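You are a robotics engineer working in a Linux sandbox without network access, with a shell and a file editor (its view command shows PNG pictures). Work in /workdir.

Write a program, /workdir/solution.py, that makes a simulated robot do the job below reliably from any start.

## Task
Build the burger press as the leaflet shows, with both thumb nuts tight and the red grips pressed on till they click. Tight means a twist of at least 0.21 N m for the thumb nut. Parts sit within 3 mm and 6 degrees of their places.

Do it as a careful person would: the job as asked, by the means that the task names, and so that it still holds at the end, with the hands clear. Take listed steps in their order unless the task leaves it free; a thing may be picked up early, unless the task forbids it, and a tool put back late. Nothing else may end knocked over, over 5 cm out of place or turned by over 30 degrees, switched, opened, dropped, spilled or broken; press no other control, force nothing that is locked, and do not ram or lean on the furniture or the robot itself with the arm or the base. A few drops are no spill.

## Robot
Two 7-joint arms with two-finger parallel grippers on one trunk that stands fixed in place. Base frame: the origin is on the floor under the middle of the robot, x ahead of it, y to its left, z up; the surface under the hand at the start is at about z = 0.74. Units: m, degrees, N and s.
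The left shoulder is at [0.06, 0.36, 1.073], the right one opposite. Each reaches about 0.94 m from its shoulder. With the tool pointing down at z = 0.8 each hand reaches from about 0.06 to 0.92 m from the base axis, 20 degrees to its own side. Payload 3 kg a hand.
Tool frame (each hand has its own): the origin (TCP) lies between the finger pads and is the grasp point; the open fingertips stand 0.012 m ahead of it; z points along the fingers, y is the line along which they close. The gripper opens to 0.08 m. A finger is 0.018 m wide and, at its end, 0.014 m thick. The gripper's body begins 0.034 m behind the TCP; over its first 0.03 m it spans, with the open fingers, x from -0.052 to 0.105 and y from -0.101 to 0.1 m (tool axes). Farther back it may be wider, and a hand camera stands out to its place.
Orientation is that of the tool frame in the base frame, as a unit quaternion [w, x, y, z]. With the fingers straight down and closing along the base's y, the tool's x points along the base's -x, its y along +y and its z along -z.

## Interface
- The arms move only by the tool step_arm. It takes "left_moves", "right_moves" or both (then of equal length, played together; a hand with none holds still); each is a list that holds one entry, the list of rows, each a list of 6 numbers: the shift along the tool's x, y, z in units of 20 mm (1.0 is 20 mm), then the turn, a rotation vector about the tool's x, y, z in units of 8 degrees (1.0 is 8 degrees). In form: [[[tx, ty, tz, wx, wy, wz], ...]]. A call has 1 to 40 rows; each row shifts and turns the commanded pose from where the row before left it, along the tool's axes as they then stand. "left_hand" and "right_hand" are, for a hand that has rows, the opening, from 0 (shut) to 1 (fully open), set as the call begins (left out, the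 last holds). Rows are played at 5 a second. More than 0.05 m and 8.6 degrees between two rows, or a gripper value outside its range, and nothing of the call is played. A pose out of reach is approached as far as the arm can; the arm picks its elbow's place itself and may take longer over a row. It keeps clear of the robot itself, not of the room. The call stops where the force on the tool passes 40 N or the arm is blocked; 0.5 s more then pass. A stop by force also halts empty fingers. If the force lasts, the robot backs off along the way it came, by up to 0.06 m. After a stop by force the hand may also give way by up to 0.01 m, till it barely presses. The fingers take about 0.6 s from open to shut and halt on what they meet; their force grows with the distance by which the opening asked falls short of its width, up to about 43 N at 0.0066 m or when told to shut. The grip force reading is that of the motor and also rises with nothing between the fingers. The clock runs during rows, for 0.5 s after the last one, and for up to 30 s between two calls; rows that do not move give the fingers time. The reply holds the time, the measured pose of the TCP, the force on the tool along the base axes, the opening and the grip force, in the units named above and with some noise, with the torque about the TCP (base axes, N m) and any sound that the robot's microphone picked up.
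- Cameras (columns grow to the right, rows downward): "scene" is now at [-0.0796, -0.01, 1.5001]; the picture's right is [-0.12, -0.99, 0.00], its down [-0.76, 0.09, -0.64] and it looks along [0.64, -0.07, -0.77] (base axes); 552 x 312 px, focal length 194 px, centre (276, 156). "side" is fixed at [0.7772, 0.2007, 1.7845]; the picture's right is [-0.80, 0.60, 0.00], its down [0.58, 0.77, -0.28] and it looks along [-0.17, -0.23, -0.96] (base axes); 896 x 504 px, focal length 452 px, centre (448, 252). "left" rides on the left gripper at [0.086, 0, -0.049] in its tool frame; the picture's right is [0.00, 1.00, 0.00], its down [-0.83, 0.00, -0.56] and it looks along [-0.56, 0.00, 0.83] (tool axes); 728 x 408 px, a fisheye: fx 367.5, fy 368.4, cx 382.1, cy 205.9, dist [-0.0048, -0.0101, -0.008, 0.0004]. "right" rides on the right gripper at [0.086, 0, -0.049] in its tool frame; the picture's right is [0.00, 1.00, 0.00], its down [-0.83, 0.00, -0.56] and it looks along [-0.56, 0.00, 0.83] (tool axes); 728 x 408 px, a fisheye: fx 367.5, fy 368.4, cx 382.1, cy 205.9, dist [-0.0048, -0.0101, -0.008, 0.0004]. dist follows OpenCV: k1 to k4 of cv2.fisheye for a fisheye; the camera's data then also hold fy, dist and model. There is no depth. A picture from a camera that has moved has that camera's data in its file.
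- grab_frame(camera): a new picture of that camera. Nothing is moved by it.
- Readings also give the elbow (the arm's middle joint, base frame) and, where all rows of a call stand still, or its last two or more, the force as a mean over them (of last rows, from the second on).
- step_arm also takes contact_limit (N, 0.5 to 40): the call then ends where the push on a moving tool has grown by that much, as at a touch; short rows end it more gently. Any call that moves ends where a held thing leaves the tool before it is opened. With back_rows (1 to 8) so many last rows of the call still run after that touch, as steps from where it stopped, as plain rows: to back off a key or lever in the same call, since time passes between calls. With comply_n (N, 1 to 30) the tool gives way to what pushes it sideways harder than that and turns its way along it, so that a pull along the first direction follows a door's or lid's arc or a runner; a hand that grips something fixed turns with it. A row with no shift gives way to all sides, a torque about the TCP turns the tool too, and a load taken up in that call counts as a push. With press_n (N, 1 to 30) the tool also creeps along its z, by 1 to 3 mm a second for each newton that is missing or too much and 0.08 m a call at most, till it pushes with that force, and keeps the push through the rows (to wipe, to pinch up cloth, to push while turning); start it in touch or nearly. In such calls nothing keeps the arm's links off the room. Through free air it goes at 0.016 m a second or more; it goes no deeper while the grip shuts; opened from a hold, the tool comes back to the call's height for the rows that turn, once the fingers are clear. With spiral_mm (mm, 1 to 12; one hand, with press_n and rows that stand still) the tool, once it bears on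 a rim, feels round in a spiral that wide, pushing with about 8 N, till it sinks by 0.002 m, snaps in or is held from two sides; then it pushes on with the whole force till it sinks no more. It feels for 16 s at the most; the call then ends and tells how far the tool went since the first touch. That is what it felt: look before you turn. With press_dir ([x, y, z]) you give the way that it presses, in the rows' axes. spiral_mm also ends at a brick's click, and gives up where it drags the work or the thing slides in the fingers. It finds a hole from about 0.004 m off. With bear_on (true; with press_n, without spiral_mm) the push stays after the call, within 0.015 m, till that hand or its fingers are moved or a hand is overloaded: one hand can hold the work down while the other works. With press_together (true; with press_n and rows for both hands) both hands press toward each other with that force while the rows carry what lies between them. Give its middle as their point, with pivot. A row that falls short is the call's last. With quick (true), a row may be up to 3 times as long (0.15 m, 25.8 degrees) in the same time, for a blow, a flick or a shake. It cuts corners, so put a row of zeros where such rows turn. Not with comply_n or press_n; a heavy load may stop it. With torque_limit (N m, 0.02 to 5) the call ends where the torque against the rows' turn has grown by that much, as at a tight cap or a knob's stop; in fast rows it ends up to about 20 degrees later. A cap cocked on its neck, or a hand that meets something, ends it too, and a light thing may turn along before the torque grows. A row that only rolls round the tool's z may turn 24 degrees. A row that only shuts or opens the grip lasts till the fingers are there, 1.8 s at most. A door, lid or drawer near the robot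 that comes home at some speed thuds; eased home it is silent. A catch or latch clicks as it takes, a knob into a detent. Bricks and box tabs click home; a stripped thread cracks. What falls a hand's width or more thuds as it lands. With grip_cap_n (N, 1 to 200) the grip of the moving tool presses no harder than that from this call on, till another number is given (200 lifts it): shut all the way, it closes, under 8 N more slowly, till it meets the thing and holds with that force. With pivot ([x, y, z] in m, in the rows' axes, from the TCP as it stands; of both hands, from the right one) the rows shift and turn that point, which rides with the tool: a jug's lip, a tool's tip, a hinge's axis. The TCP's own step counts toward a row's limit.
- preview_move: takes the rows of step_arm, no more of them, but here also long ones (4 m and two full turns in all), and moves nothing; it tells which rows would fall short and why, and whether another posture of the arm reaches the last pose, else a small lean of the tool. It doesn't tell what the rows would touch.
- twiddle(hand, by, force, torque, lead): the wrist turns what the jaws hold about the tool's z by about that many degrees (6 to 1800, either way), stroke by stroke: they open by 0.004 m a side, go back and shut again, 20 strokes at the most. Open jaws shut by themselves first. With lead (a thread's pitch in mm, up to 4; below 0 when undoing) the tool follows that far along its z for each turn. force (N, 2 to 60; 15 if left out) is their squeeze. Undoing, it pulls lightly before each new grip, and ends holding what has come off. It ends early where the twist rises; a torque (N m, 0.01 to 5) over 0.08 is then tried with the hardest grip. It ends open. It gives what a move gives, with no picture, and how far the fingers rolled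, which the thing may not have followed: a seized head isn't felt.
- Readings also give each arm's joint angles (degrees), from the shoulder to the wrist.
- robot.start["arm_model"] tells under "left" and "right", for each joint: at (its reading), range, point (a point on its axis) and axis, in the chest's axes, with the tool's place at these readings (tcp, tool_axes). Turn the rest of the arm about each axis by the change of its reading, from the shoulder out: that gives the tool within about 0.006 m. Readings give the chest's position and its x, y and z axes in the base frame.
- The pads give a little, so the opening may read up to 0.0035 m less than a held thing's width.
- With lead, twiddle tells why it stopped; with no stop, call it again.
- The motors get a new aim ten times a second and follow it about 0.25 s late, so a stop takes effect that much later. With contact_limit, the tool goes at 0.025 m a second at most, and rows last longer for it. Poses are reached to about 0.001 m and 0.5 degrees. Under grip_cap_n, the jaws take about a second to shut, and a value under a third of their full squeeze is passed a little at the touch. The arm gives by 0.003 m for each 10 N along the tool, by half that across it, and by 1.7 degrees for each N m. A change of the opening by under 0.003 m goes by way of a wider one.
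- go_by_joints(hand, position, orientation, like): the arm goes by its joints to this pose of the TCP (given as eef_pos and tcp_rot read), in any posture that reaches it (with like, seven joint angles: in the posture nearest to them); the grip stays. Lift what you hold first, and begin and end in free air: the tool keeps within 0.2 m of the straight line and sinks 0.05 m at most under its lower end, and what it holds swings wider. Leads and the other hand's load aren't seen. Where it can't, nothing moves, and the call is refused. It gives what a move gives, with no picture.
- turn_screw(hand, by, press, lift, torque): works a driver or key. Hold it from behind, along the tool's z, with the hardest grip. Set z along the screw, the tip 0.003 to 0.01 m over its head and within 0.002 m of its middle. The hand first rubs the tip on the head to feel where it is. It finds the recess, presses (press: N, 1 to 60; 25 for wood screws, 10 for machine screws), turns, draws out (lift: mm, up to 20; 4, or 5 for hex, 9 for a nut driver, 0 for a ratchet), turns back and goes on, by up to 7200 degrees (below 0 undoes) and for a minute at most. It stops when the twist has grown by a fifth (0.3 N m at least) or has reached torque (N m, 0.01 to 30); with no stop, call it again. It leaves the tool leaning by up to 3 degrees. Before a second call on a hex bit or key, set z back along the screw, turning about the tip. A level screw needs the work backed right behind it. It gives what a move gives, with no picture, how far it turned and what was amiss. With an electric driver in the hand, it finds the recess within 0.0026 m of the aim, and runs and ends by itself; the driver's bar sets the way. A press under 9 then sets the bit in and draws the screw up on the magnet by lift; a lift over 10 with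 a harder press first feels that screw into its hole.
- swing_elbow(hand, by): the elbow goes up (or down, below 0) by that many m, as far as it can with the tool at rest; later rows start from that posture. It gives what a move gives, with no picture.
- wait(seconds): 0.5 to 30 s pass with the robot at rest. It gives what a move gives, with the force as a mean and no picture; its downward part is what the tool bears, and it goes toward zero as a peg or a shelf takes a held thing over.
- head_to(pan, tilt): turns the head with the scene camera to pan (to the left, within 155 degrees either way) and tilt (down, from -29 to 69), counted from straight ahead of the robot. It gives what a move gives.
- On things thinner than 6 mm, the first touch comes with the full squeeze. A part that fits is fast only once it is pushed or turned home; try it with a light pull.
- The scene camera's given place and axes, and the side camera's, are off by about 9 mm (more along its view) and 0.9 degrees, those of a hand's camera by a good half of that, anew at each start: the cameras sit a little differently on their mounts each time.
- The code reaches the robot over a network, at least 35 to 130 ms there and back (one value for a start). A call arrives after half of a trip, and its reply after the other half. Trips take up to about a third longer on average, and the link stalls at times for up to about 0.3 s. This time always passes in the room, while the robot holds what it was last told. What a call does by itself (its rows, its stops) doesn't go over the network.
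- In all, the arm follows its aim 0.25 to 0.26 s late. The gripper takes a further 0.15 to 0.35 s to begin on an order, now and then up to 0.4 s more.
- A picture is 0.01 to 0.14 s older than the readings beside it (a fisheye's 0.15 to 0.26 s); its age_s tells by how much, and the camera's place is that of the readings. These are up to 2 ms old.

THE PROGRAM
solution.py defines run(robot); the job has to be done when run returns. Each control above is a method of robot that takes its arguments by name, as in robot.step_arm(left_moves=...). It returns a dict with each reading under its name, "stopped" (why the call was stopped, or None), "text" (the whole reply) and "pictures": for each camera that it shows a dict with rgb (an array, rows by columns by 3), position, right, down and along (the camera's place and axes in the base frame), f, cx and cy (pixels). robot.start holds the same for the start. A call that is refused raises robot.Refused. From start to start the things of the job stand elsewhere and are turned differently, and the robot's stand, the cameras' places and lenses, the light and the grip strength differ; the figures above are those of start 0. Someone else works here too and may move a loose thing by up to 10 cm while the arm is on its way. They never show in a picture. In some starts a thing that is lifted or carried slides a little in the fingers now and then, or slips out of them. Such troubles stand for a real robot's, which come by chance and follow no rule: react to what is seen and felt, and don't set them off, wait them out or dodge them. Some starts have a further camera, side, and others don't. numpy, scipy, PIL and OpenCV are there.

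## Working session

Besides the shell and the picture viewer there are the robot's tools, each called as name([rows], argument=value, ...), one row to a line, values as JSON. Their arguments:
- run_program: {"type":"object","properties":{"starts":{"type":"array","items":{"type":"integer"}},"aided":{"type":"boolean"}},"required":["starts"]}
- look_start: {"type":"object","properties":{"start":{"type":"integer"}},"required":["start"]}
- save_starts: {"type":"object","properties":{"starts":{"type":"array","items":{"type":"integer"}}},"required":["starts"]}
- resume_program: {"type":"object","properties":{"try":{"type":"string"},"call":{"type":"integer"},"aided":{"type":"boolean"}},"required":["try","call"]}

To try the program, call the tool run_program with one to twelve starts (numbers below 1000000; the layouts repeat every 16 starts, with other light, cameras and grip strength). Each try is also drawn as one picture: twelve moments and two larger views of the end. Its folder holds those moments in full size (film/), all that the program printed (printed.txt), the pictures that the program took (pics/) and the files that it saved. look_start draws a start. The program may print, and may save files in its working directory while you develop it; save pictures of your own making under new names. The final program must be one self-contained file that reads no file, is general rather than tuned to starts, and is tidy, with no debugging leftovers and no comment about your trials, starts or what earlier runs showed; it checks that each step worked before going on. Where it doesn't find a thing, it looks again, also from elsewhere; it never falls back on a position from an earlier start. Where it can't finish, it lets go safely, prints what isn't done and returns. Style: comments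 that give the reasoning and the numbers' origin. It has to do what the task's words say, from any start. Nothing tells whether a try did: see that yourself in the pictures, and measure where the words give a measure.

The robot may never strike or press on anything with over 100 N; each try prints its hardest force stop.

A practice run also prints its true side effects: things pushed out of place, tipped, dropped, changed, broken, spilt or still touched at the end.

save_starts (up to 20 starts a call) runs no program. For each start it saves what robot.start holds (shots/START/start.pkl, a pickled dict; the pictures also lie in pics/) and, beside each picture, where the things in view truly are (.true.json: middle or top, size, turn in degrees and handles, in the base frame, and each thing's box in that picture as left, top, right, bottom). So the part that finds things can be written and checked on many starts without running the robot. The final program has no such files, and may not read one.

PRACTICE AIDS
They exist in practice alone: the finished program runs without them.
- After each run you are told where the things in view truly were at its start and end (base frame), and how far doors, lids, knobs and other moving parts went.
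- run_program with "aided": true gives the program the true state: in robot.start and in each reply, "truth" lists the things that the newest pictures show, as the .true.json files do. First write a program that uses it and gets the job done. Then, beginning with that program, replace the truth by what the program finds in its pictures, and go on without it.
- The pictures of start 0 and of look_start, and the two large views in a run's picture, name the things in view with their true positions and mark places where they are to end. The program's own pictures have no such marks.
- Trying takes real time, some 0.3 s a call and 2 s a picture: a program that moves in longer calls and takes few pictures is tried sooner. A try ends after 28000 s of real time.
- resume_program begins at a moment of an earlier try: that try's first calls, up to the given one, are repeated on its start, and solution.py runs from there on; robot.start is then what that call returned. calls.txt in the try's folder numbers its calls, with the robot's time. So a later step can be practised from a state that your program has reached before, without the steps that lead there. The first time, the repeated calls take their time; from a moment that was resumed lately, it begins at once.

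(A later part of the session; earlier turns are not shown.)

```bash
cd /workdir; cat src/a_head.py src/b_view.py src/c_shape.py
```

```text
"""Builds the burger press: discs, rings, plungers, tubes, bar, thumb nuts, grips.

The two hand cameras first survey the table, which also calibrates them.  Every part is then
found by fitting its outline to the pictures.  Each is looked at again before it is picked up,
measured in the fingers, set down by touch, and checked in its place afterwards.
Units are metres, newtons and degrees; a pose is a 4 x 4 matrix.
"""
import collections
import contextlib
import functools
import itertools

import cv2
import numpy as np
from scipy import linalg, ndimage
from scipy.optimize import least_squares, linear_sum_assignment
from scipy.spatial.transform import Rotation

HANDS = ("left", "right")
X, Y, Z = np.eye(3)


# ---------------------------------------------------------------- poses

def unit(v):
    return v / (np.linalg.norm(v, axis=-1, keepdims=True) + 1e-12)


def dot(a, b):
    return (a * b).sum(-1, keepdims=True)


def turn(axis, degrees):
    return Rotation.from_rotvec(np.radians(degrees) * np.asarray(axis, float)).as_matrix()


def pose_of(position=(0, 0, 0), rotation=np.eye(3)):
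    pose = np.eye(4)
    pose[:3, :3], pose[:3, 3] = rotation, position
    return pose


def moved(pose, shift):
    return pose + pose_of(shift) - np.eye(4)


def turned(pose, rotation, pivot):
    return pose_of(pivot - rotation @ pivot, rotation) @ pose


def to_world(pose, points):
    return points @ pose[:3, :3].T + pose[:3, 3]


def to_local(pose, points):
    return (points - pose[:3, 3]) @ pose[:3, :3]


def angle_between(a, b):
    return np.degrees(np.arccos(np.clip(unit(a) @ unit(b), -1, 1)))


def swing(a, b):
    """The smallest rotation that takes direction a to direction b."""
    axis = np.cross(a, b)
    return turn(unit(axis) if np.linalg.norm(axis) > 1e-9 else X, angle_between(a, b))


def heading(degrees):
    return np.array([np.cos(np.radians(degrees)), np.sin(np.radians(degrees)), 0.0])


def distance(a, b):
    return float(np.linalg.norm(a[:3, 3] - b[:3, 3]))


def turn_between(a, b):
    """The rotation vector, in degrees and in the axes of pose a, that turns it like pose b."""
    return np.degrees(Rotation.from_matrix(a[:3, :3].T @ b[:3, :3]).as_rotvec())


# ---------------------------------------------------------------- pictures

# A hand camera's pose in its tool frame, from the robot's description: it leans in by 34.2 degrees.
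CAMERA_ON_TOOL = pose_of([0.086, 0, -0.049], turn(Y, -34.2) @ turn(Z, 90))


class View:
    """A picture from a hand's fisheye camera, with the pose that it was taken from."""

    def __init__(self, picture, reading, hand, mount):
        self.hand = hand
        self.rgb = cv2.GaussianBlur(np.asarray(picture["rgb"], np.uint8), (0, 0), 0.7)
        self.focal = np.array([picture["f"], picture["fy"]])
        self.centre = np.array([picture["cx"], picture["cy"]])
        self.dist = picture["dist"]
        u, _, vt = np.linalg.svd(np.column_stack([picture[k] for k in ("right", "down", "along")]))
        # The tool's position is exact in the readings; its axes come with more digits in the picture.
        self.tool = pose_of(reading[hand + "_eef_pos"], u @ vt @ CAMERA_ON_TOOL[:3, :3].T)
        self.opening = reading[hand + "_grip_width"]
        self.set_mount(mount)

    def corrected(self, mount):
        """The camera's pose, given its mount's error (shift and rotation vector, camera axes)."""
        return self.tool @ CAMERA_ON_TOOL @ pose_of(mount[:3], Rotation.from_rotvec(mount[3:]).as_matrix())

    def set_mount(self, mount):
        self.pose = self.corrected(mount)
        self.eye = self.pose[:3, 3]
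        # Usable pixels: inside the lens's image circle, and not on the hand's own fingers.
        self.usable = np.zeros(self.rgb.shape[:2], np.uint8)
        cv2.circle(self.usable, tuple(int(c) for c in self.centre), int(0.96 * self.focal[0]), 1, -1)
        self.usable[:3] = self.usable[-3:] = self.usable[:, :3] = self.usable[:, -3:] = 0
        for side in (1, -1):
            finger = [(x, side * (self.opening / 2 + y), z) for x in (-0.011, 0.0095)
                      for z, thick in ((0.0097, 0.018), (-0.008, 0.021), (-0.034, 0.04))
                      for y in (-0.0005, thick)]
            self.hide(to_world(self.tool, np.array(finger)))

    def hide(self, points, margin=3):
        """Marks the pixels that a convex thing with these corner points covers as unusable."""
        hull = cv2.convexHull(np.round(self.project(points)).astype(np.int32))
        cv2.fillConvexPoly(self.usable, hull, 0)
        cv2.polylines(self.usable, [hull], True, 0, margin)

    def distortion(self, theta):
        k, t = self.dist, theta * theta
        return 1 + t * (k[0] + t * (k[1] + t * (k[2] + t * k[3])))

    def project(self, points):
        p = to_local(self.pose, points)
        r = np.hypot(p[..., 0], p[..., 1]) + 1e-9
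        theta = np.arctan2(r, p[..., 2])
        scale = theta * self.distortion(np.minimum(theta, 1.4)) / r
        return self.centre + self.focal * scale[..., None] * p[..., :2]

    def rays(self, pixels):
        """Unit directions of these pixels, in the camera's axes."""
        p = (pixels - self.centre) / self.focal
        r = np.hypot(p[..., 0], p[..., 1]) + 1e-9
        theta = r
        for _ in range(5):
            theta = r / self.distortion(theta)
        return np.concatenate([p * (np.sin(theta) / r)[..., None], np.cos(theta)[..., None]], -1)

    def sees(self, pixels):
        return sample(self.usable, pixels, cv2.INTER_NEAREST) > 0


def sample(image, pixels, mode=cv2.INTER_LINEAR):
    """The image's values at a list or a grid of pixels; zero outside of it."""
    grid = np.asarray(pixels, np.float32)
    shape = grid.shape[:-1] + image.shape[2:]
    if grid.size == 0:
        return np.zeros(shape, image.dtype)
    return cv2.remap(image, grid.reshape(-1, grid.shape[-2], 2), None, mode).reshape(shape)


def calibrate(views):
    """Each hand camera's mount error, from spots that several pictures show; also these spots.

    The arms' poses are exact, so the error is that which makes the rays of each spot meet.
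    """
    sift = cv2.SIFT_create(contrastThreshold=0.006, enable_precise_upscale=True)
    spots = []
    for view in views:
        mask = cv2.erode(view.usable, np.ones((9, 9), np.uint8))
        keys, looks = sift.detectAndCompute(cv2.cvtColor(view.rgb, cv2.COLOR_RGB2GRAY), mask)
        spots.append((view.rays(np.array([k.pt for k in keys]).reshape(-1, 2)), looks))
    first, second, rays_a, rays_b = [], [], [], []
    for i, j in itertools.combinations(range(len(views)), 2):
        if min(len(spots[i][0]), len(spots[j][0])) < 2:
            continue
        for best, other in cv2.BFMatcher().knnMatch(spots[i][1], spots[j][1], k=2):
            if best.distance < 0.72 * other.distance:
                first.append(i)
                second.append(j)
                rays_a.append(spots[i][0][best.queryIdx])
                rays_b.append(spots[j][0][best.trainIdx])
    first, second, rays_a, rays_b = map(np.array, (first, second, rays_a, rays_b))

    def meet(mounts):
        """For each pair of rays: by how many pixels they miss, and where they come closest."""
        poses = np.array([v.corrected(mounts.reshape(2, 6)[HANDS.index(v.hand)]) for v in views])
        a = np.einsum("nij,nj->ni", poses[first, :3, :3], rays_a)
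        b = np.einsum("nij,nj->ni", poses[second, :3, :3], rays_b)
        between = poses[second, :3, 3] - poses[first, :3, 3]
        na, nb = np.cross(between, a), np.cross(between, b)
        miss = (na * b).sum(1) / np.sqrt((na * na + nb * nb).sum(1)) * views[0].focal[0]
        cos = (a * b).sum(1)
        depth = ((a - cos[:, None] * b) * between).sum(1) / (1 - cos * cos + 1e-9)
        return miss, poses[first, :3, 3] + a * depth[:, None]

    mounts = np.zeros(12)
    spread = np.tile([0.005] * 3 + [0.009] * 3, 2)      # the mounts' stated play: 5 mm, 0.5 degrees
    for gate, scale in ((20, 3.0), (4, 0.7), (1.5, 0.3)):
        miss, place = meet(mounts)
        good = (abs(miss) < gate) & (abs(place[:, 2] - 0.83) < 0.13)
        mounts = least_squares(lambda m: np.r_[meet(m)[0][good], 0.3 * m / spread], mounts,
                               loss="soft_l1", f_scale=scale, x_scale=spread, max_nfev=12).x
    miss, place = meet(mounts)
    return dict(zip(HANDS, mounts.reshape(2, 6))), place[abs(miss) < 1]


# ---------------------------------------------------------------- the parts' shapes

class Shape:
    """A part as turned solids and a slab; the origin is the middle of its foot, z its axis.

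    A solid is (x, profile), with the profile as (radius, height) from the bottom up.  A slab is
    (half length, profile), with half widths for radii.  A mark is a circle on a flat face, such
    as a hole's mouth: (x, radius, height, 1 on top or -1 underneath).  All are in millimetres.
    """

    def __init__(self, solids=(), slab=None, marks=()):
        edges, bands, drums, self.block = [], [], [], None
        for x, profile in solids:
            x, profile = x / 1000, np.array(profile) / 1000
            normals = self.normals(profile)
            for (r, h), below, above in zip(profile, normals, normals[1:]):
                edges.append(self.edge(*self.circle(x, r), h, below, above, below @ above < 0.6))
            for start, step, normal in zip(profile, np.diff(profile, axis=0), normals[1:]):
                if step[1] > 0:
                    count = int(np.ceil(np.linalg.norm(step) / 0.002))
                    bands += [(x, *(start + step * (k + 0.5) / count), *normal) for k in range(count)]
                    drums.append((x, start[0] + min(step[0], 0), start[1], start[1] + step[1]))
        if slab is not None:
            length, profile = slab[0] / 1000, np.array(slab[1]) / 1000
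            normals = self.normals(profile)
            self.block = np.r_[length, profile[-1]]
            for (width, h), below, above in zip(profile, normals, normals[1:]):
                outline = self.rectangle(length + width - profile[0, 0], width)
                edges.append(self.edge(*outline, h, below, above, True))
        for x, r, h, facing in marks:
            edges.append(self.edge(*self.circle(x / 1000, r / 1000), h / 1000, (0, facing), (0, facing), True))
        self.edges = np.vstack(edges)       # rows: point, tangent, the two faces' normals, sharp
        self.bands = np.array(bands).reshape(-1, 5)
        self.drums = np.array(drums).reshape(-1, 4)
        self.corners = self.edges[:, :3]
        self.height = self.corners[:, 2].max()
        self.radius = np.hypot(self.corners[:, 0], self.corners[:, 1]).max()
        self.surface = np.vstack([self.corners[::2], *self.faces()])

    def faces(self):
        """Points about 6 mm apart on the sides and the tops."""
        for x, r, h, _, _ in self.bands[::3]:
            yield self.circle(x, r)[0][::3] + Z * h
        for x, r, _, high in self.drums:
            for inner in np.arange(0.003, r - 0.004, 0.006):
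                yield self.circle(x, inner)[0][::3] + Z * high
        if self.block is not None:
            length, width, high = self.block
            yield np.array(list(itertools.product(np.arange(0.004 - length, length, 0.006),
                                                  np.arange(0.004 - width, width, 0.006), [high])))

    @staticmethod
    def normals(profile):
        return np.vstack([[0, -1], unit(np.diff(profile, axis=0)[:, ::-1] * [1, -1]), [0, 1]])

    @staticmethod
    def circle(x, r):
        out = np.array([heading(a) for a in np.linspace(0, 360, max(12, int(r / 0.0003)), False)])
        return out * r + X * x, out

    @staticmethod
    def rectangle(length, width):
        sides = [(out * far + np.cross(Z, out) * t, out)
                 for out, far, half in ((X, length, width), (-X, length, width), (Y, width, length), (-Y, width, length))
                 for t in np.linspace(0.002 - half, half - 0.002, int(half / 0.0015))]
        return np.array(sides).transpose(1, 0, 2)

    @staticmethod
    def edge(points, out, h, below, above, sharp):
        return np.column_stack([points + Z * h, np.cross(Z, out), out * below[0] + Z * below[1],
                                out * above[0] + Z * above[1], np.full(len(out), sharp)])

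    def contour(self, eye):
        """The edges facing an eye: points, tangents, and outward directions (zero if inside)."""
        e = self.edges
        first, second = (((eye - e[:, :3]) * e[:, k:k + 3]).sum(1) > 0 for k in (6, 9))
        outline = first != second
        keep = outline | (first & (e[:, 12] > 0))
        found = [np.column_stack([e[:, :6], (e[:, 6:9] + e[:, 9:12]) * outline[:, None]])[keep]]
        # A turned face's outline runs where its normal is square to the line of sight.
        x, r, h, nr, nz = self.bands.T
        cos = (r + nz / nr * (h - eye[2])) / (np.hypot(eye[0] - x, eye[1]) + 1e-9)
        for side in (1, -1):
            a = np.arctan2(eye[1], eye[0] - x) + side * np.arccos(np.clip(cos, -1, 1))
            c, s = np.cos(a), np.sin(a)
            found.append(np.column_stack([x + r * c, r * s, h, -nz * c, -nz * s, nr,
                                          nr * c, nr * s, nz])[abs(cos) < 1])
        found = np.vstack(found)
        return found[:, :3], found[:, 3:6], found[:, 6:]

    def hides(self, points, eye, grow=-0.0003):
        """Which points lie behind this shape; shrunk a little, it doesn't hide its own edges."""
        ray = eye - points
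        ray = np.where(abs(ray) < 1e-9, 1e-9, ray)
        x, r, low, high = self.drums.T
        px, py, pz = points[:, :1] - x, points[:, 1:2], points[:, 2:]
        a, b = (ray[:, :2] ** 2).sum(1)[:, None], px * ray[:, :1] + py * ray[:, 1:2]
        root = np.sqrt(np.maximum(b * b - a * (px * px + py * py - (r + grow) ** 2), 0))
        t0, t1 = (low - grow - pz) / ray[:, 2:], (high + grow - pz) / ray[:, 2:]
        enter = np.maximum(np.maximum((-b - root) / a, np.minimum(t0, t1)), 0)
        hidden = (enter < np.minimum(np.minimum((root - b) / a, np.maximum(t0, t1)), 1)).any(1)
        if self.block is not None:
            t0 = (self.block * [-1, -1, 0] - grow - points) / ray
            t1 = (self.block + grow - points) / ray
            enter = np.maximum(np.minimum(t0, t1).max(1), 0)
            hidden |= enter < np.minimum(np.maximum(t0, t1).min(1), 1)
        return hidden


# Sizes measured on close pictures and between the fingers.
PEGS, POSTS = (-78, 0, 78), (-125, 125)
PEG, POST = [(6.2, 19), (6.2, 21.5), (4.5, 23.3)], [(3.9, 19), (3.9, 129.3), (2.8, 131)]
SHAPES = {
    "base": Shape([(x, PEG) for x in PEGS] + [(x, POST) for x in POSTS],
                  slab=(145, [(50, 1), (50, 17), (48.2, 19)])),
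    "disc": Shape([(0, [(26, 0), (26, 10.3)])]),
    "ring": Shape([(0, [(29.5, 0), (29.5, 40)])], marks=[(0, 27, 40, 1), (0, 27, 0, -1)]),
    "plunger": Shape([(0, [(26.3, 0), (26.3, 12.5), (5.9, 12.5), (5.9, 89), (4, 93)])]),
    "tube": Shape([(0, [(10, 0), (10, 70)])], marks=[(0, 4.5, 70, 1), (0, 4.5, 0, -1)]),
    "bar": Shape(slab=(145, [(15, 0), (15, 12)]),
                 marks=[(x, 6.5 if x in PEGS else 4.3, h, facing)
                        for x in PEGS + POSTS for h, facing in ((12, 1), (0, -1))]),
    "nut": Shape([(0, [(9, 0), (9, 6), (15.6, 6), (15.6, 18)])], marks=[(0, 4, 18, 1), (0, 4, 0, -1)]),
    "grip": Shape([(0, [(12.3, 0), (12.3, 13), (15.3, 13), (17.2, 16.5), (17.9, 20.5), (17.4, 24.3),
                        (15.2, 28), (11, 30.7), (5, 32)])], marks=[(0, 6, 0, -1)]),
}


class Thing:
    """A part of the kit and where it is believed to be."""

    def __init__(self, kind, pose):
        self.kind, self.shape, self.pose = kind, SHAPES[kind], pose

    @property
    def axis(self):
        return self.pose[:3, 2]

    @property
    def middle(self):
        return self.pose[:3, 3] + self.axis * self.shape.height / 2

    def hides(self, points, eye, **how):
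        return self.shape.hides(to_local(self.pose, points), to_local(self.pose, eye), **how)


# ---------------------------------------------------------------- fitting shapes to pictures

def visible_contour(group, view, others):
    """Rows of point, tangent and outward direction along the group's edges in a view."""
    found = []
    for thing in group:
        points, tangents, outward = thing.shape.contour(to_local(thing.pose, view.eye))
        rotation = thing.pose[:3, :3].T
        found.append(np.hstack([to_world(thing.pose, points), tangents @ rotation, outward @ rotation]))
    found = np.vstack(found)
    # Points closer together than about three pixels would only repeat each other.
    found = found[::max(1, int(np.linalg.norm(group[0].middle - view.eye) / 0.16))]
    found = found[view.sees(view.project(found[:, :3]))]
    for thing in group:
        found = found[~thing.hides(found[:, :3], view.eye)]
    for thing in others:
        if len(found) and thing not in group:
            found = found[~thing.hides(found[:, :3], view.eye, grow=0.0005)]
    return found


def project_across(view, points, directions):
    """The points' pixels, and how far these move for a metre along the directions."""
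    pixels = view.project(np.stack([points, points + 1e-4 * directions]))
    return pixels[0], (pixels[1] - pixels[0]) * 1e4


def find_edges(view, points, tangents, reach):
    """Looks across each contour point, within about reach metres, for an edge in the picture.

    Gives the direction of the search in space, how far off the edge is along it, the edge's
    strength (0 to 1), and the pixels per metre there.
    """
    across = unit(np.cross(tangents, points - view.eye))
    pixels, step = project_across(view, points, across)
    along = unit(project_across(view, points, tangents)[1])
    normal = along[:, ::-1] * [1, -1]
    scale = (step * normal).sum(1)
    normal, scale = normal * np.sign(scale)[:, None], abs(scale) + 1e-6
    window = np.maximum(reach * scale, 1.2)[:, None]
    half = int(min(2 * np.median(window), 30)) + 2
    t = np.arange(-half, half + 1.0)
    line = pixels[:, None] + normal[:, None] * t[:, None]
    colour = sum(sample(view.rgb, line + k * along[:, None]).astype(np.float32) for k in (-1.3, 0, 1.3)) / 3
    # Contrast relative to the brightness, so that edges in shadow count like those in the light.
    slope = np.linalg.norm(colour[:, 2:] - colour[:, :-2], axis=2)
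    contrast = (slope / (colour[:, 1:-1].mean(2) + 50))[:, 1:-1]
    before, here, after = slope[:, :-2], slope[:, 1:-1], slope[:, 2:]
    peak = (here > before) & (here >= after) & view.sees(line[:, 2:-2])
    offset = t[2:-2] + 0.5 * (after - before) / np.maximum(2 * here - before - after, 1e-6) * peak
    strength = peak * contrast ** 2 / (contrast ** 2 + 0.13 ** 2)
    best = np.arange(len(points)), (strength * np.exp(-0.5 * (offset / window) ** 2)).argmax(1)
    return across, offset[best] / scale, strength[best], scale


def edge_equations(view, contour, reach, pivot):
    """Weighted equations for the shift, and the turn about the pivot, that brings edges home."""
    points = contour[:, :3]
    across, offset, strength, scale = find_edges(view, points, contour[:, 3:6], reach)
    doubt = np.maximum(reach, 0.9 / scale)
    weight = np.sqrt(strength) / (1 + (offset / doubt) ** 2) / (0.7 * doubt + 0.0004)
    return np.hstack([across, np.cross(points - pivot, across)]) * weight[:, None], offset * weight


def motion(change, pivot):
    """The transform for a solution of these equations."""
    return moved(turned(np.eye(4), Rotation.from_rotvec(change[3:]).as_matrix(), pivot), change[:3])


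# How far a pose may be wrong along (m) and about (degrees) each axis.  This settles what the
# views leave open, such as the depth in a single picture.
FREE = (0.02, 0.02, 0.02, 30, 30, 30)
SLIDING = (0.02, 0.02, 1e-6, 0.001, 0.001, 20)


def fit(group, views, others=(), reaches=(0.004, 0.002, 0.001, 0.0005), slack=FREE, axes=np.eye(3)):
    """Moves a rigid group of things until their edges lie on those in the views."""
    firmness = 1 / np.r_[slack[:3], np.radians(slack[3:])]
    root = linalg.block_diag(axes, axes) * firmness
    prior = root @ root.T
    total = np.zeros(6)
    for reach in reaches:
        contours = [(v, c) for v in views for c in [visible_contour(group, v, others)] if len(c) > 5]
        for _ in range(3):
            pivot = group[0].middle
            matrix, vector = prior, -prior @ total
            for view, contour in contours:
                rows, offsets = edge_equations(view, contour, reach, pivot)
                matrix, vector = matrix + rows.T @ rows, vector + rows.T @ offsets
            change = np.linalg.solve(matrix, vector)
            total += change
            step = motion(change, pivot)
            for thing in group:
                thing.pose = step @ thing.pose
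            for _, contour in contours:
                contour[:, :3] = to_world(step, contour[:, :3])
            if np.linalg.norm(change[:3]) + 0.03 * np.linalg.norm(change[3:]) < 0.1 * reach:
                break


def agreement(group, views, others=()):
    """The share of the group's visible edges that the views confirm; 0 if hardly any are in view."""
    scores = [np.zeros(8)]
    for view in views:
        contour = visible_contour(group, view, others)
        if len(contour) > 5:
            _, offset, strength, scale = find_edges(view, contour[:, :3], contour[:, 3:6], 0.0005)
            scores.append(strength * np.exp(-0.5 * (offset / np.maximum(0.0006, 1 / scale)) ** 2))
    return float(np.concatenate(scores).mean())


def refine_mounts(things, views, mounts):
    """Improves the mounts and the things' poses together, on the things' edges in all views."""
    count = 12 + 6 * len(things)
    for reach in (0.0015, 0.001, 0.0007, 0.0005, 0.0005, 0.0005):
        # Damping holds back what no picture shows, such as a round part's spin.
        matrix, vector = np.diag(np.tile([1e4] * 3 + [30.0] * 3, count // 6)), np.zeros(count)
        for view, (n, thing) in itertools.product(views, enumerate(things)):
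            contour = visible_contour([thing], view, neighbours(thing, things))
            if len(contour) > 5:
                rows, offsets = edge_equations(view, contour, reach, thing.middle)
                about_eye = rows[:, 3:] + np.cross(thing.middle - view.eye, rows[:, :3])
                rows = np.hstack([-rows[:, :3] @ view.pose[:3, :3], -about_eye @ view.pose[:3, :3], rows])
                index = np.r_[np.arange(6) + 6 * HANDS.index(view.hand), np.arange(6) + 12 + 6 * n]
                matrix[np.ix_(index, index)] += rows.T @ rows
                vector[index] += rows.T @ offsets
        changes = np.linalg.solve(matrix, vector).reshape(-1, 6)
        for hand, change in zip(HANDS, changes):
            mounts[hand] = mounts[hand] + change
        for view in views:
            view.set_mount(mounts[view.hand])
        for thing, change in zip(things, changes[2:]):
            thing.pose = motion(change, thing.middle) @ thing.pose


def neighbours(thing, things):
    """The things near enough to hide some of this one."""
    return [t for t in things if t is not thing
            and np.linalg.norm(t.middle - thing.middle) < t.shape.radius + thing.shape.radius + 0.06]
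```

```bash
cd /workdir; cat src/d_table.py src/e_find.py
```

```text
# ---------------------------------------------------------------- colours, mat and clutter

TABLE_Z, MAT_Z = 0.74, 0.75     # the table as the task gives it; the mat on it is 10 mm thick
OTHER, WOOD, MAT, GREEN, RED, PALE, DIM, DARK, BRASS = range(9)
CELL = 0.003                    # of the maps, which cover all that the arms can reach
GRID = np.stack(np.meshgrid(np.arange(0.30, 1.08, CELL), np.arange(-0.85, 0.65, CELL), indexing="ij"), -1)


def tones(rgb):
    """Redness, blueness and brightness as logarithms, so that a colour cast only shifts them."""
    c = np.log(rgb.astype(np.float32) + 6)
    return np.stack([c[..., 0] - c[..., 1], c[..., 2] - c[..., 1], c.mean(-1)], -1)


def wood_tone(views):
    """The table's tone in one camera's views: the reference for all other colours."""
    seen = []
    for view in views:
        pixels = view.project(grid_at(TABLE_Z)[10:200:5, 80:420:5])
        seen.append(tones(sample(view.rgb, pixels)[view.sees(pixels)]))
    seen = np.vstack(seen)
    return np.median(seen[(seen[:, 0] > 0.03) & (seen[:, 0] < 0.35) & (seen[:, 1] < -0.15)], axis=0)


def classify(view, wood):
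    """Gives each pixel a colour class; the bounds lie midway between the materials' tones."""
    red, blue, light = np.moveaxis(tones(view.rgb) - wood, -1, 0)
    grey = (abs(red + 0.55 * blue) < 0.1) & (blue > 0.09) & (blue < 0.39)
    tests = {WOOD: (abs(red - 0.015) < 0.065) & (abs(blue + 0.04) < 0.07) & (light > -1.05),
             MAT: (abs(red + 0.4) < 0.11) & (abs(blue - 0.52) < 0.11),
             GREEN: (red < -0.14) & (blue < -0.1),
             RED: (red > 0.22) & (blue > -0.02),
             PALE: grey & (light > -0.3),
             DIM: grey & (light > -0.75),
             BRASS: (red > 0) & (blue < -0.11),
             DARK: grey | (light < -1.05)}
    view.classes = np.select(list(tests.values()), list(tests), OTHER).astype(np.uint8)


def grid_at(z):
    return np.dstack([GRID, np.full(GRID.shape[:2], z)])


def overlay_views(views, points, measure):
    """The mean of measure(view, pixels) over the views that show each point; near views count most."""
    total, weights = 0, 1e-3
    for view in views:
        pixels = view.project(points)
        weight = (view.sees(pixels) * (0.3 / np.linalg.norm(points - view.eye, axis=-1)) ** 3)[..., None]
        total, weights = total + weight * measure(view, pixels), weights + weight
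    return (total / (weights + 0.02)).astype(np.float32)


def class_shares(views, points):
    """For each point and colour class, the share of the views in which it has that colour."""
    return overlay_views(views, points, lambda view, pixels:
                         sample(view.classes, pixels, cv2.INTER_NEAREST)[..., None] == np.arange(9))


def footprints(things):
    """The cells of the map that these things cover."""
    covered = np.zeros(GRID.shape[:2], np.uint8)
    for thing in things:
        cells = np.round((to_world(thing.pose, thing.shape.corners)[:, :2] - GRID[0, 0]) / CELL)
        cv2.fillConvexPoly(covered, cv2.convexHull(cells[:, ::-1].astype(np.int32)), 1)
    return covered > 0


def round_kernel(radius):
    size = 2 * int(round(radius / CELL)) + 1
    return cv2.getStructuringElement(cv2.MORPH_ELLIPSE, (size, size))


class Table:
    """The mat's outline, and the bins, leaflet and walls that the hands have to keep off."""

    def __init__(self, views, spots):
        self.spots = spots
        blue = (class_shares(views, grid_at(MAT_Z))[..., MAT] > 0.5).astype(np.uint8)
        labels, _ = ndimage.label(cv2.morphologyEx(blue, cv2.MORPH_OPEN, round_kernel(0.006)))
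        sizes = np.bincount(labels.ravel())[1:]
        points = GRID[np.isin(labels, 1 + np.flatnonzero(sizes > 0.15 * sizes.max()))]
        middle, size, angle = cv2.minAreaRect(points.astype(np.float32))
        self.mat, self.mat_half = pose_of([*middle, 0], turn(Z, angle)), np.array(size) / 2
        self.clutter, self.depth = np.zeros((0, 3)), np.zeros(GRID.shape[:2])
        self.bumps = []         # tool poses that turned out to be blocked

    def off_mat(self, points):
        """How far points lie outside the mat's edge; negative on the mat."""
        return (abs(to_local(self.mat, points)[..., :2]) - self.mat_half).max(-1)

    def level(self, points, margin=0):
        return np.where(self.off_mat(points) < margin, MAT_Z, TABLE_Z)

    def rest(self, kind, middle, rotation):
        """A thing turned this way, with its middle over that point, let down until it touches."""
        shape = SHAPES[kind]
        pose = pose_of(middle - rotation[:, 2] * shape.height / 2, rotation)
        corners = to_world(pose, shape.corners)
        return Thing(kind, moved(pose, Z * (self.level(corners) - corners[:, 2]).max()))

    def map_clutter(self, views, things):
        """Clutter stands wherever no view shows the bare table and no part of the kit is."""
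        ground = grid_at(TABLE_Z + 0.005)
        bare = sum((sample(view.classes, pixels, cv2.INTER_NEAREST) == WOOD) & view.sees(pixels)
                   for view in views for pixels in [view.project(ground)]) > 0
        covered = (~bare & (self.off_mat(ground) > CELL)).astype(np.uint8)
        covered[footprints(things)] = 0
        # Anything narrower than 42 mm is a part or a shadow; a bin's rim stands out by up to 6 mm.
        covered = cv2.dilate(cv2.erode(covered, round_kernel(0.021)), round_kernel(0.027))
        self.depth = ndimage.distance_transform_edt(covered) * CELL
        stands = (self.depth > 0) & (GRID[..., 0] > 0.42)       # nearer than that, the table just ends
        leaflet, under = self.leaflet(views, ground)
        # The rest is taken for bins: their rims are 0.065 m high, and cloths are heaped in them.
        top = np.dstack([GRID, TABLE_Z + np.clip(0.05 + self.depth, 0.065, 0.13)])
        border = top[stands & ~under & (self.depth < 1.2 * CELL)][::2]
        inside = top[::4, ::4][(stands & ~under & (self.depth < 0.2))[::4, ::4]]
        self.clutter = np.vstack([leaflet, inside] + [border - Z * drop for drop in np.arange(0, 0.06, 0.012)])

    def leaflet(self, views, ground):
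        """Points on the leaflet, which leans back on its stand, and the cells that it covers."""
        spots = self.spots[(self.off_mat(self.spots) > 0.01) & (abs(self.spots[:, 2] - 0.88) < 0.13)]
        corners = spots[np.random.default_rng(0).integers(len(spots), size=(3, 1500))]
        normals = unit(np.cross(corners[1] - corners[0], corners[2] - corners[0]))
        on_plane = (abs(normals @ spots.T - dot(normals, corners[0])) < 0.003) & (abs(abs(normals[:, 2:]) - 0.5) < 0.25)
        spots = spots[on_plane[on_plane.sum(1).argmax()]]
        if len(spots) < 25:
            return np.zeros((0, 3)), np.zeros(GRID.shape[:2], bool)
        middle = np.median(spots, 0)
        normal = np.linalg.svd(spots - spots.mean(0), full_matrices=False)[2][2]
        along = unit(np.cross(Z, normal * np.sign(normal[2])))
        back, up = np.cross(Z, along), np.cross(normal * np.sign(normal[2]), along)
        foot = spots.mean(0) + up * (TABLE_Z - spots[:, 2].mean()) / up[2]
        # It ends where the table's colour shows along its lower edge.
        steps = np.arange(-0.45, 0.45, CELL)
        runs = ndimage.label(class_shares(views, foot + 0.008 * up + np.outer(steps, along))[:, WOOD] < 0.3)[0]
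        steps = steps[runs == runs[abs(steps - (middle - foot) @ along).argmin()]]
        first, last = steps[0], steps[-1]
        sheet = [foot + a * along + b * up for a in np.linspace(first, last, 60) for b in np.arange(0, 0.33, 0.006)]
        beside = abs((ground - foot) @ along - (first + last) / 2) - (last - first) / 2
        return np.array(sheet), (beside < 0.009) & ((ground - foot) @ back > -0.01)


# ---------------------------------------------------------------- finding the parts

KIT = {"base": 1, "bar": 1, "disc": 3, "grip": 3, "plunger": 3, "tube": 2, "nut": 2, "ring": 3}
# The rings mirror whatever is around them, so they have no colour and are told by their edges.
COLOUR = {"base": [PALE, DIM], "bar": [DARK], "disc": [GREEN], "grip": [RED], "plunger": [PALE, DIM],
          "tube": [PALE, DIM], "nut": [DIM, DARK, BRASS]}
# The tilts at which a part can come to rest, apart from upright or astride the mat's edge.
FALLEN = {"bar": (), "disc": (90,), "grip": (73, 139, 180), "plunger": (104,), "tube": (90,),
          "nut": (40, 90, 180), "ring": (90,)}
ENDS_ALIKE = ("ring", "tube", "bar")
CREDIBLE = 0.49                 # a true fit scores 0.52 to 0.8, a false one 0.47 at the most


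def colour_match(thing, views, others):
    """How well the thing's outline parts its own colour from what lies around it (0 to 1)."""
    scores = [np.zeros(4)]
    for view in views:
        contour = visible_contour([thing], view, others)
        contour = contour[np.abs(contour[:, 6:]).sum(1) > 0]
        if len(contour) > 5:
            across = unit(np.cross(contour[:, 3:6], contour[:, :3] - view.eye))
            out = across * np.sign((across * contour[:, 6:]).sum(1))[:, None]
            pixels = view.project(np.stack([contour[:, :3] - 0.0028 * out, contour[:, :3] + 0.004 * out]))
            inner, outer = np.isin(sample(view.classes, pixels, cv2.INTER_NEAREST), COLOUR[thing.kind])
            scores.append(inner & ~outer)
    return float(np.concatenate(scores).mean())


def credibility(thing, views, others):
    edges = agreement([thing], views, others)
    return np.sqrt(edges * colour_match(thing, views, others)) if thing.kind in COLOUR else edges


def best_views(point, views, count=7):
    showing = [v for v in views if len(views) <= count or v.sees(v.project(point[None]))[0]]
    return sorted(showing, key=lambda v: np.linalg.norm(v.eye - point))[:count]


def stencil(inside, around):
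    """A filter that answers where the inside is filled and the ground around it is not."""
    return (inside / inside.sum() - around / around.sum()).astype(np.float32)


def peaks(response, count):
    top = (response == ndimage.maximum_filter(response, 9)) & (response > 0.05)
    return [tuple(cell) for cell in np.argwhere(top)[np.argsort(-response[top])[:count]]]


def brightness(view, pixels):
    return tones(sample(view.rgb, pixels))[..., 2:]


def rim_light(view, pixels):
    """How much a pixel stands out as a thin line, as a ring's rim does."""
    grey = np.log(cv2.cvtColor(view.rgb, cv2.COLOR_RGB2GRAY).astype(np.float32) + 20)
    ridge = np.abs(grey - cv2.GaussianBlur(grey, (0, 0), 2))
    return sample(cv2.GaussianBlur(np.minimum(ridge / 0.1, 1), (0, 0), 1.5), pixels)[..., None]


# What gives a round part away from above: the height, what to measure there (None for the part's
# colour), and the inner and outer radius of the spot.  Standing parts first, then fallen ones.
SIGNS = {"disc": [(0.757, None, 0, 0.024), (0.77, None, 0, 0.008)],
         "grip": [(0.767, None, 0, 0.016)],
         "nut": [(0.762, None, 0, 0.013), (0.76, None, 0, 0.007)],
         "plunger": [(0.758, None, 0, 0.024), (0.77, None, 0, 0.009)],
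         "tube": [(0.82, brightness, 0.004, 0.01), (0.81, brightness, 0.004, 0.01), (0.755, None, 0, 0.009)],
         "ring": [(0.79, rim_light, 0.025, 0.031), (0.78, rim_light, 0.025, 0.031), (0.77, rim_light, 0, 0.025)]}


def long_guesses(kind, views, table, allowed):
    """Groups of rough poses of the base or the bar, one group for each likely place."""
    shares = class_shares(views, grid_at(0.762))
    filled = shares[..., DARK] if kind == "bar" else 1 - shares[..., [WOOD, MAT]].sum(-1)
    offsets = np.dstack(np.mgrid[-56:57, -56:57]) * CELL
    angles, responses = np.arange(0, 180, 4), []
    for angle in angles:
        outside = (abs(offsets @ turn(Z, angle)[:2, :2]) - SHAPES[kind].block[:2]).max(-1)
        responses.append(cv2.filter2D(filled, -1, stencil(outside < 0, (outside > 0.003) & (outside < 0.018))))
    for cell in peaks(np.max(responses, 0) * allowed, 3):
        flat = turn(Z, angles[np.argmax([response[cell] for response in responses])])
        yield [table.rest(kind, np.r_[GRID[cell], 0], flat)]


def round_guesses(kind, views, table, allowed):
    """Groups of rough poses of a round part, one group for each likely place."""
    radius, ranked, tried = np.hypot(*np.mgrid[-16:17, -16:17]) * CELL, [], []
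    for z, measure, inner, outer in SIGNS[kind]:
        if measure is None:
            filled = class_shares(views, grid_at(z))[..., COLOUR[kind]].sum(-1)
        else:
            filled = overlay_views(views, grid_at(z), measure)[..., 0]
        spot = (radius >= inner) & (radius < outer)
        response = cv2.filter2D(filled, -1, stencil(spot, abs(radius - outer - 0.01) < 0.005))
        if inner:
            hollow = cv2.filter2D(filled, -1, stencil(spot, (radius < 0.8 * inner) & (radius > inner - 0.012)))
            response = np.minimum(response, hollow)
        else:
            response = cv2.GaussianBlur(response, (0, 0), 1.5)
        ranked += enumerate(peaks(response * allowed, 12))
    for _, cell in sorted(ranked):
        point = np.r_[GRID[cell], 0]
        if all(np.linalg.norm(point - p) > 0.008 for p in tried):
            tried.append(point)
            yield resting_poses(kind, point, table)


def resting_poses(kind, point, table):
    """All the ways in which such a part might stand or lie at this point."""
    rotations = [np.eye(3)]
    if -0.005 < table.off_mat(point) < 0.03:
        local = to_local(table.mat, point)
        side = np.argmax(abs(local[:2]) - table.mat_half)
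        rotations.append(turn(np.cross(Z, table.mat[:3, side] * np.sign(local[side])), 16))
    for tilt in FALLEN[kind]:
        arc = 1 if tilt == 180 else 180 if kind in ENDS_ALIKE else 360
        rotations += [turn(heading(angle), tilt) for angle in np.arange(0, arc, arc // 8 + 1)]
    # What shows of a plunger is its foot, 0.04 m from its middle; of a tube, any piece of its length.
    shifts = {"plunger": (0.04,), "tube": (-0.018, 0, 0.018)}.get(kind, (0,))
    return [table.rest(kind, point + shift * rotation[:, 2], rotation) for rotation in rotations
            for shift in (shifts if rotation[2, 2] < 1 else shifts[:1])]


def overlap(a, b):
    """Whether two things would be in the same place."""
    if b.shape.block is not None:
        a, b = b, a
    if a.shape.block is not None:
        return bool((abs(to_local(a.pose, b.middle) - Z * 0.01) < a.shape.block + [0, 0, 0.004]).all())
    return np.linalg.norm((a.middle - b.middle)[:2]) < 0.65 * (a.shape.radius + b.shape.radius)


def rests(thing, table):
    """Whether a fitted thing touches the table or the mat, rather than floats or is sunk."""
    corners = to_world(thing.pose, thing.shape.corners)
    return TABLE_Z - 0.005 < corners[:, 2].min() and (corners[:, 2] - table.level(corners)).min() < 0.005


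def settle(thing, views, others, table):
    """Sets a thing exactly upright on the table or the mat, unless the views speak against that."""
    if thing.kind in ENDS_ALIKE and thing.axis[2] < 0:
        thing.pose = thing.pose @ pose_of(Z * thing.shape.height, turn(X, 180))
    foot, tilt, corners = thing.pose[:3, 3], angle_between(thing.axis, Z), thing.shape.corners
    low = to_world(thing.pose, corners[corners[:, 2] < 0.009])
    astride = table.off_mat(low).min() < 0.002 and table.off_mat(low).max() > -0.002
    # Astride the mat's edge, a part leans by 10 mm over the width of its foot at the least.
    if tilt < ({"base": 0.6, "bar": 0.6, "grip": 20, "tube": 20}.get(thing.kind, 6) if astride else 20):
        level = min((TABLE_Z, MAT_Z), key=lambda z: abs(z - foot[2])) if astride else table.level(foot)
        upright = Thing(thing.kind, pose_of([*thing.middle[:2], level], swing(thing.axis, Z) @ thing.pose[:3, :3]))
        fit([upright], views, others, (0.002, 0.001, 0.0005), SLIDING)
        if agreement([upright], views, others) > 0.85 * agreement([thing], views, others):
            thing.pose = upright.pose


def still_there(thing, views, known, table):
    """Whether the views show a thing about where it was; it is fitted to them."""
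    close, others = best_views(thing.middle, views), neighbours(thing, known)
    fit([thing], close, others)
    settle(thing, close, others, table)
    return credibility(thing, close, others) > CREDIBLE


def find(kind, count, views, table, known, doubted=()):
    """Up to count parts of a kind on the table, the most credible first.

    They aren't among the known things, nor at the doubted places.
    """
    # Within reach, and not inside what is too bulky to be a part.
    allowed = (np.linalg.norm(GRID, axis=-1) < 1.08) & (abs(GRID[..., 0] - 0.65) < 0.32) & ~footprints(known)
    allowed &= ~ndimage.binary_dilation(table.depth > 0.042, round_kernel(0.027))
    scored = []
    for group in (round_guesses if kind in SIGNS else long_guesses)(kind, views, table, allowed):
        close, others = best_views(group[0].middle, views), neighbours(group[0], known)
        for thing in group:
            fit([thing], close[:4], (), (0.005, 0.003), SLIDING)
        group.sort(key=lambda thing: -credibility(thing, close[:4], ()))
        for thing in group[:3]:
            fit([thing], close, others, (0.003, 0.002, 0.001, 0.0005))
            if rests(thing, table) and not any(overlap(thing, other) for other in [*known, *doubted]):
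                settle(thing, close, others, table)
                scored.append((credibility(thing, close, others), thing))
        if len(most_credible(scored, CREDIBLE + 0.1)) >= count:
            break
    return most_credible(scored, CREDIBLE if kind in SIGNS else 0.35)[:count]


def most_credible(scored, least):
    """The things that score at least this much, with only the best one at each place."""
    found = []
    for score, thing in sorted(scored, key=lambda entry: -entry[0]):
        if score > least and not any(overlap(thing, other) for other in found):
            found.append(thing)
    return found
```

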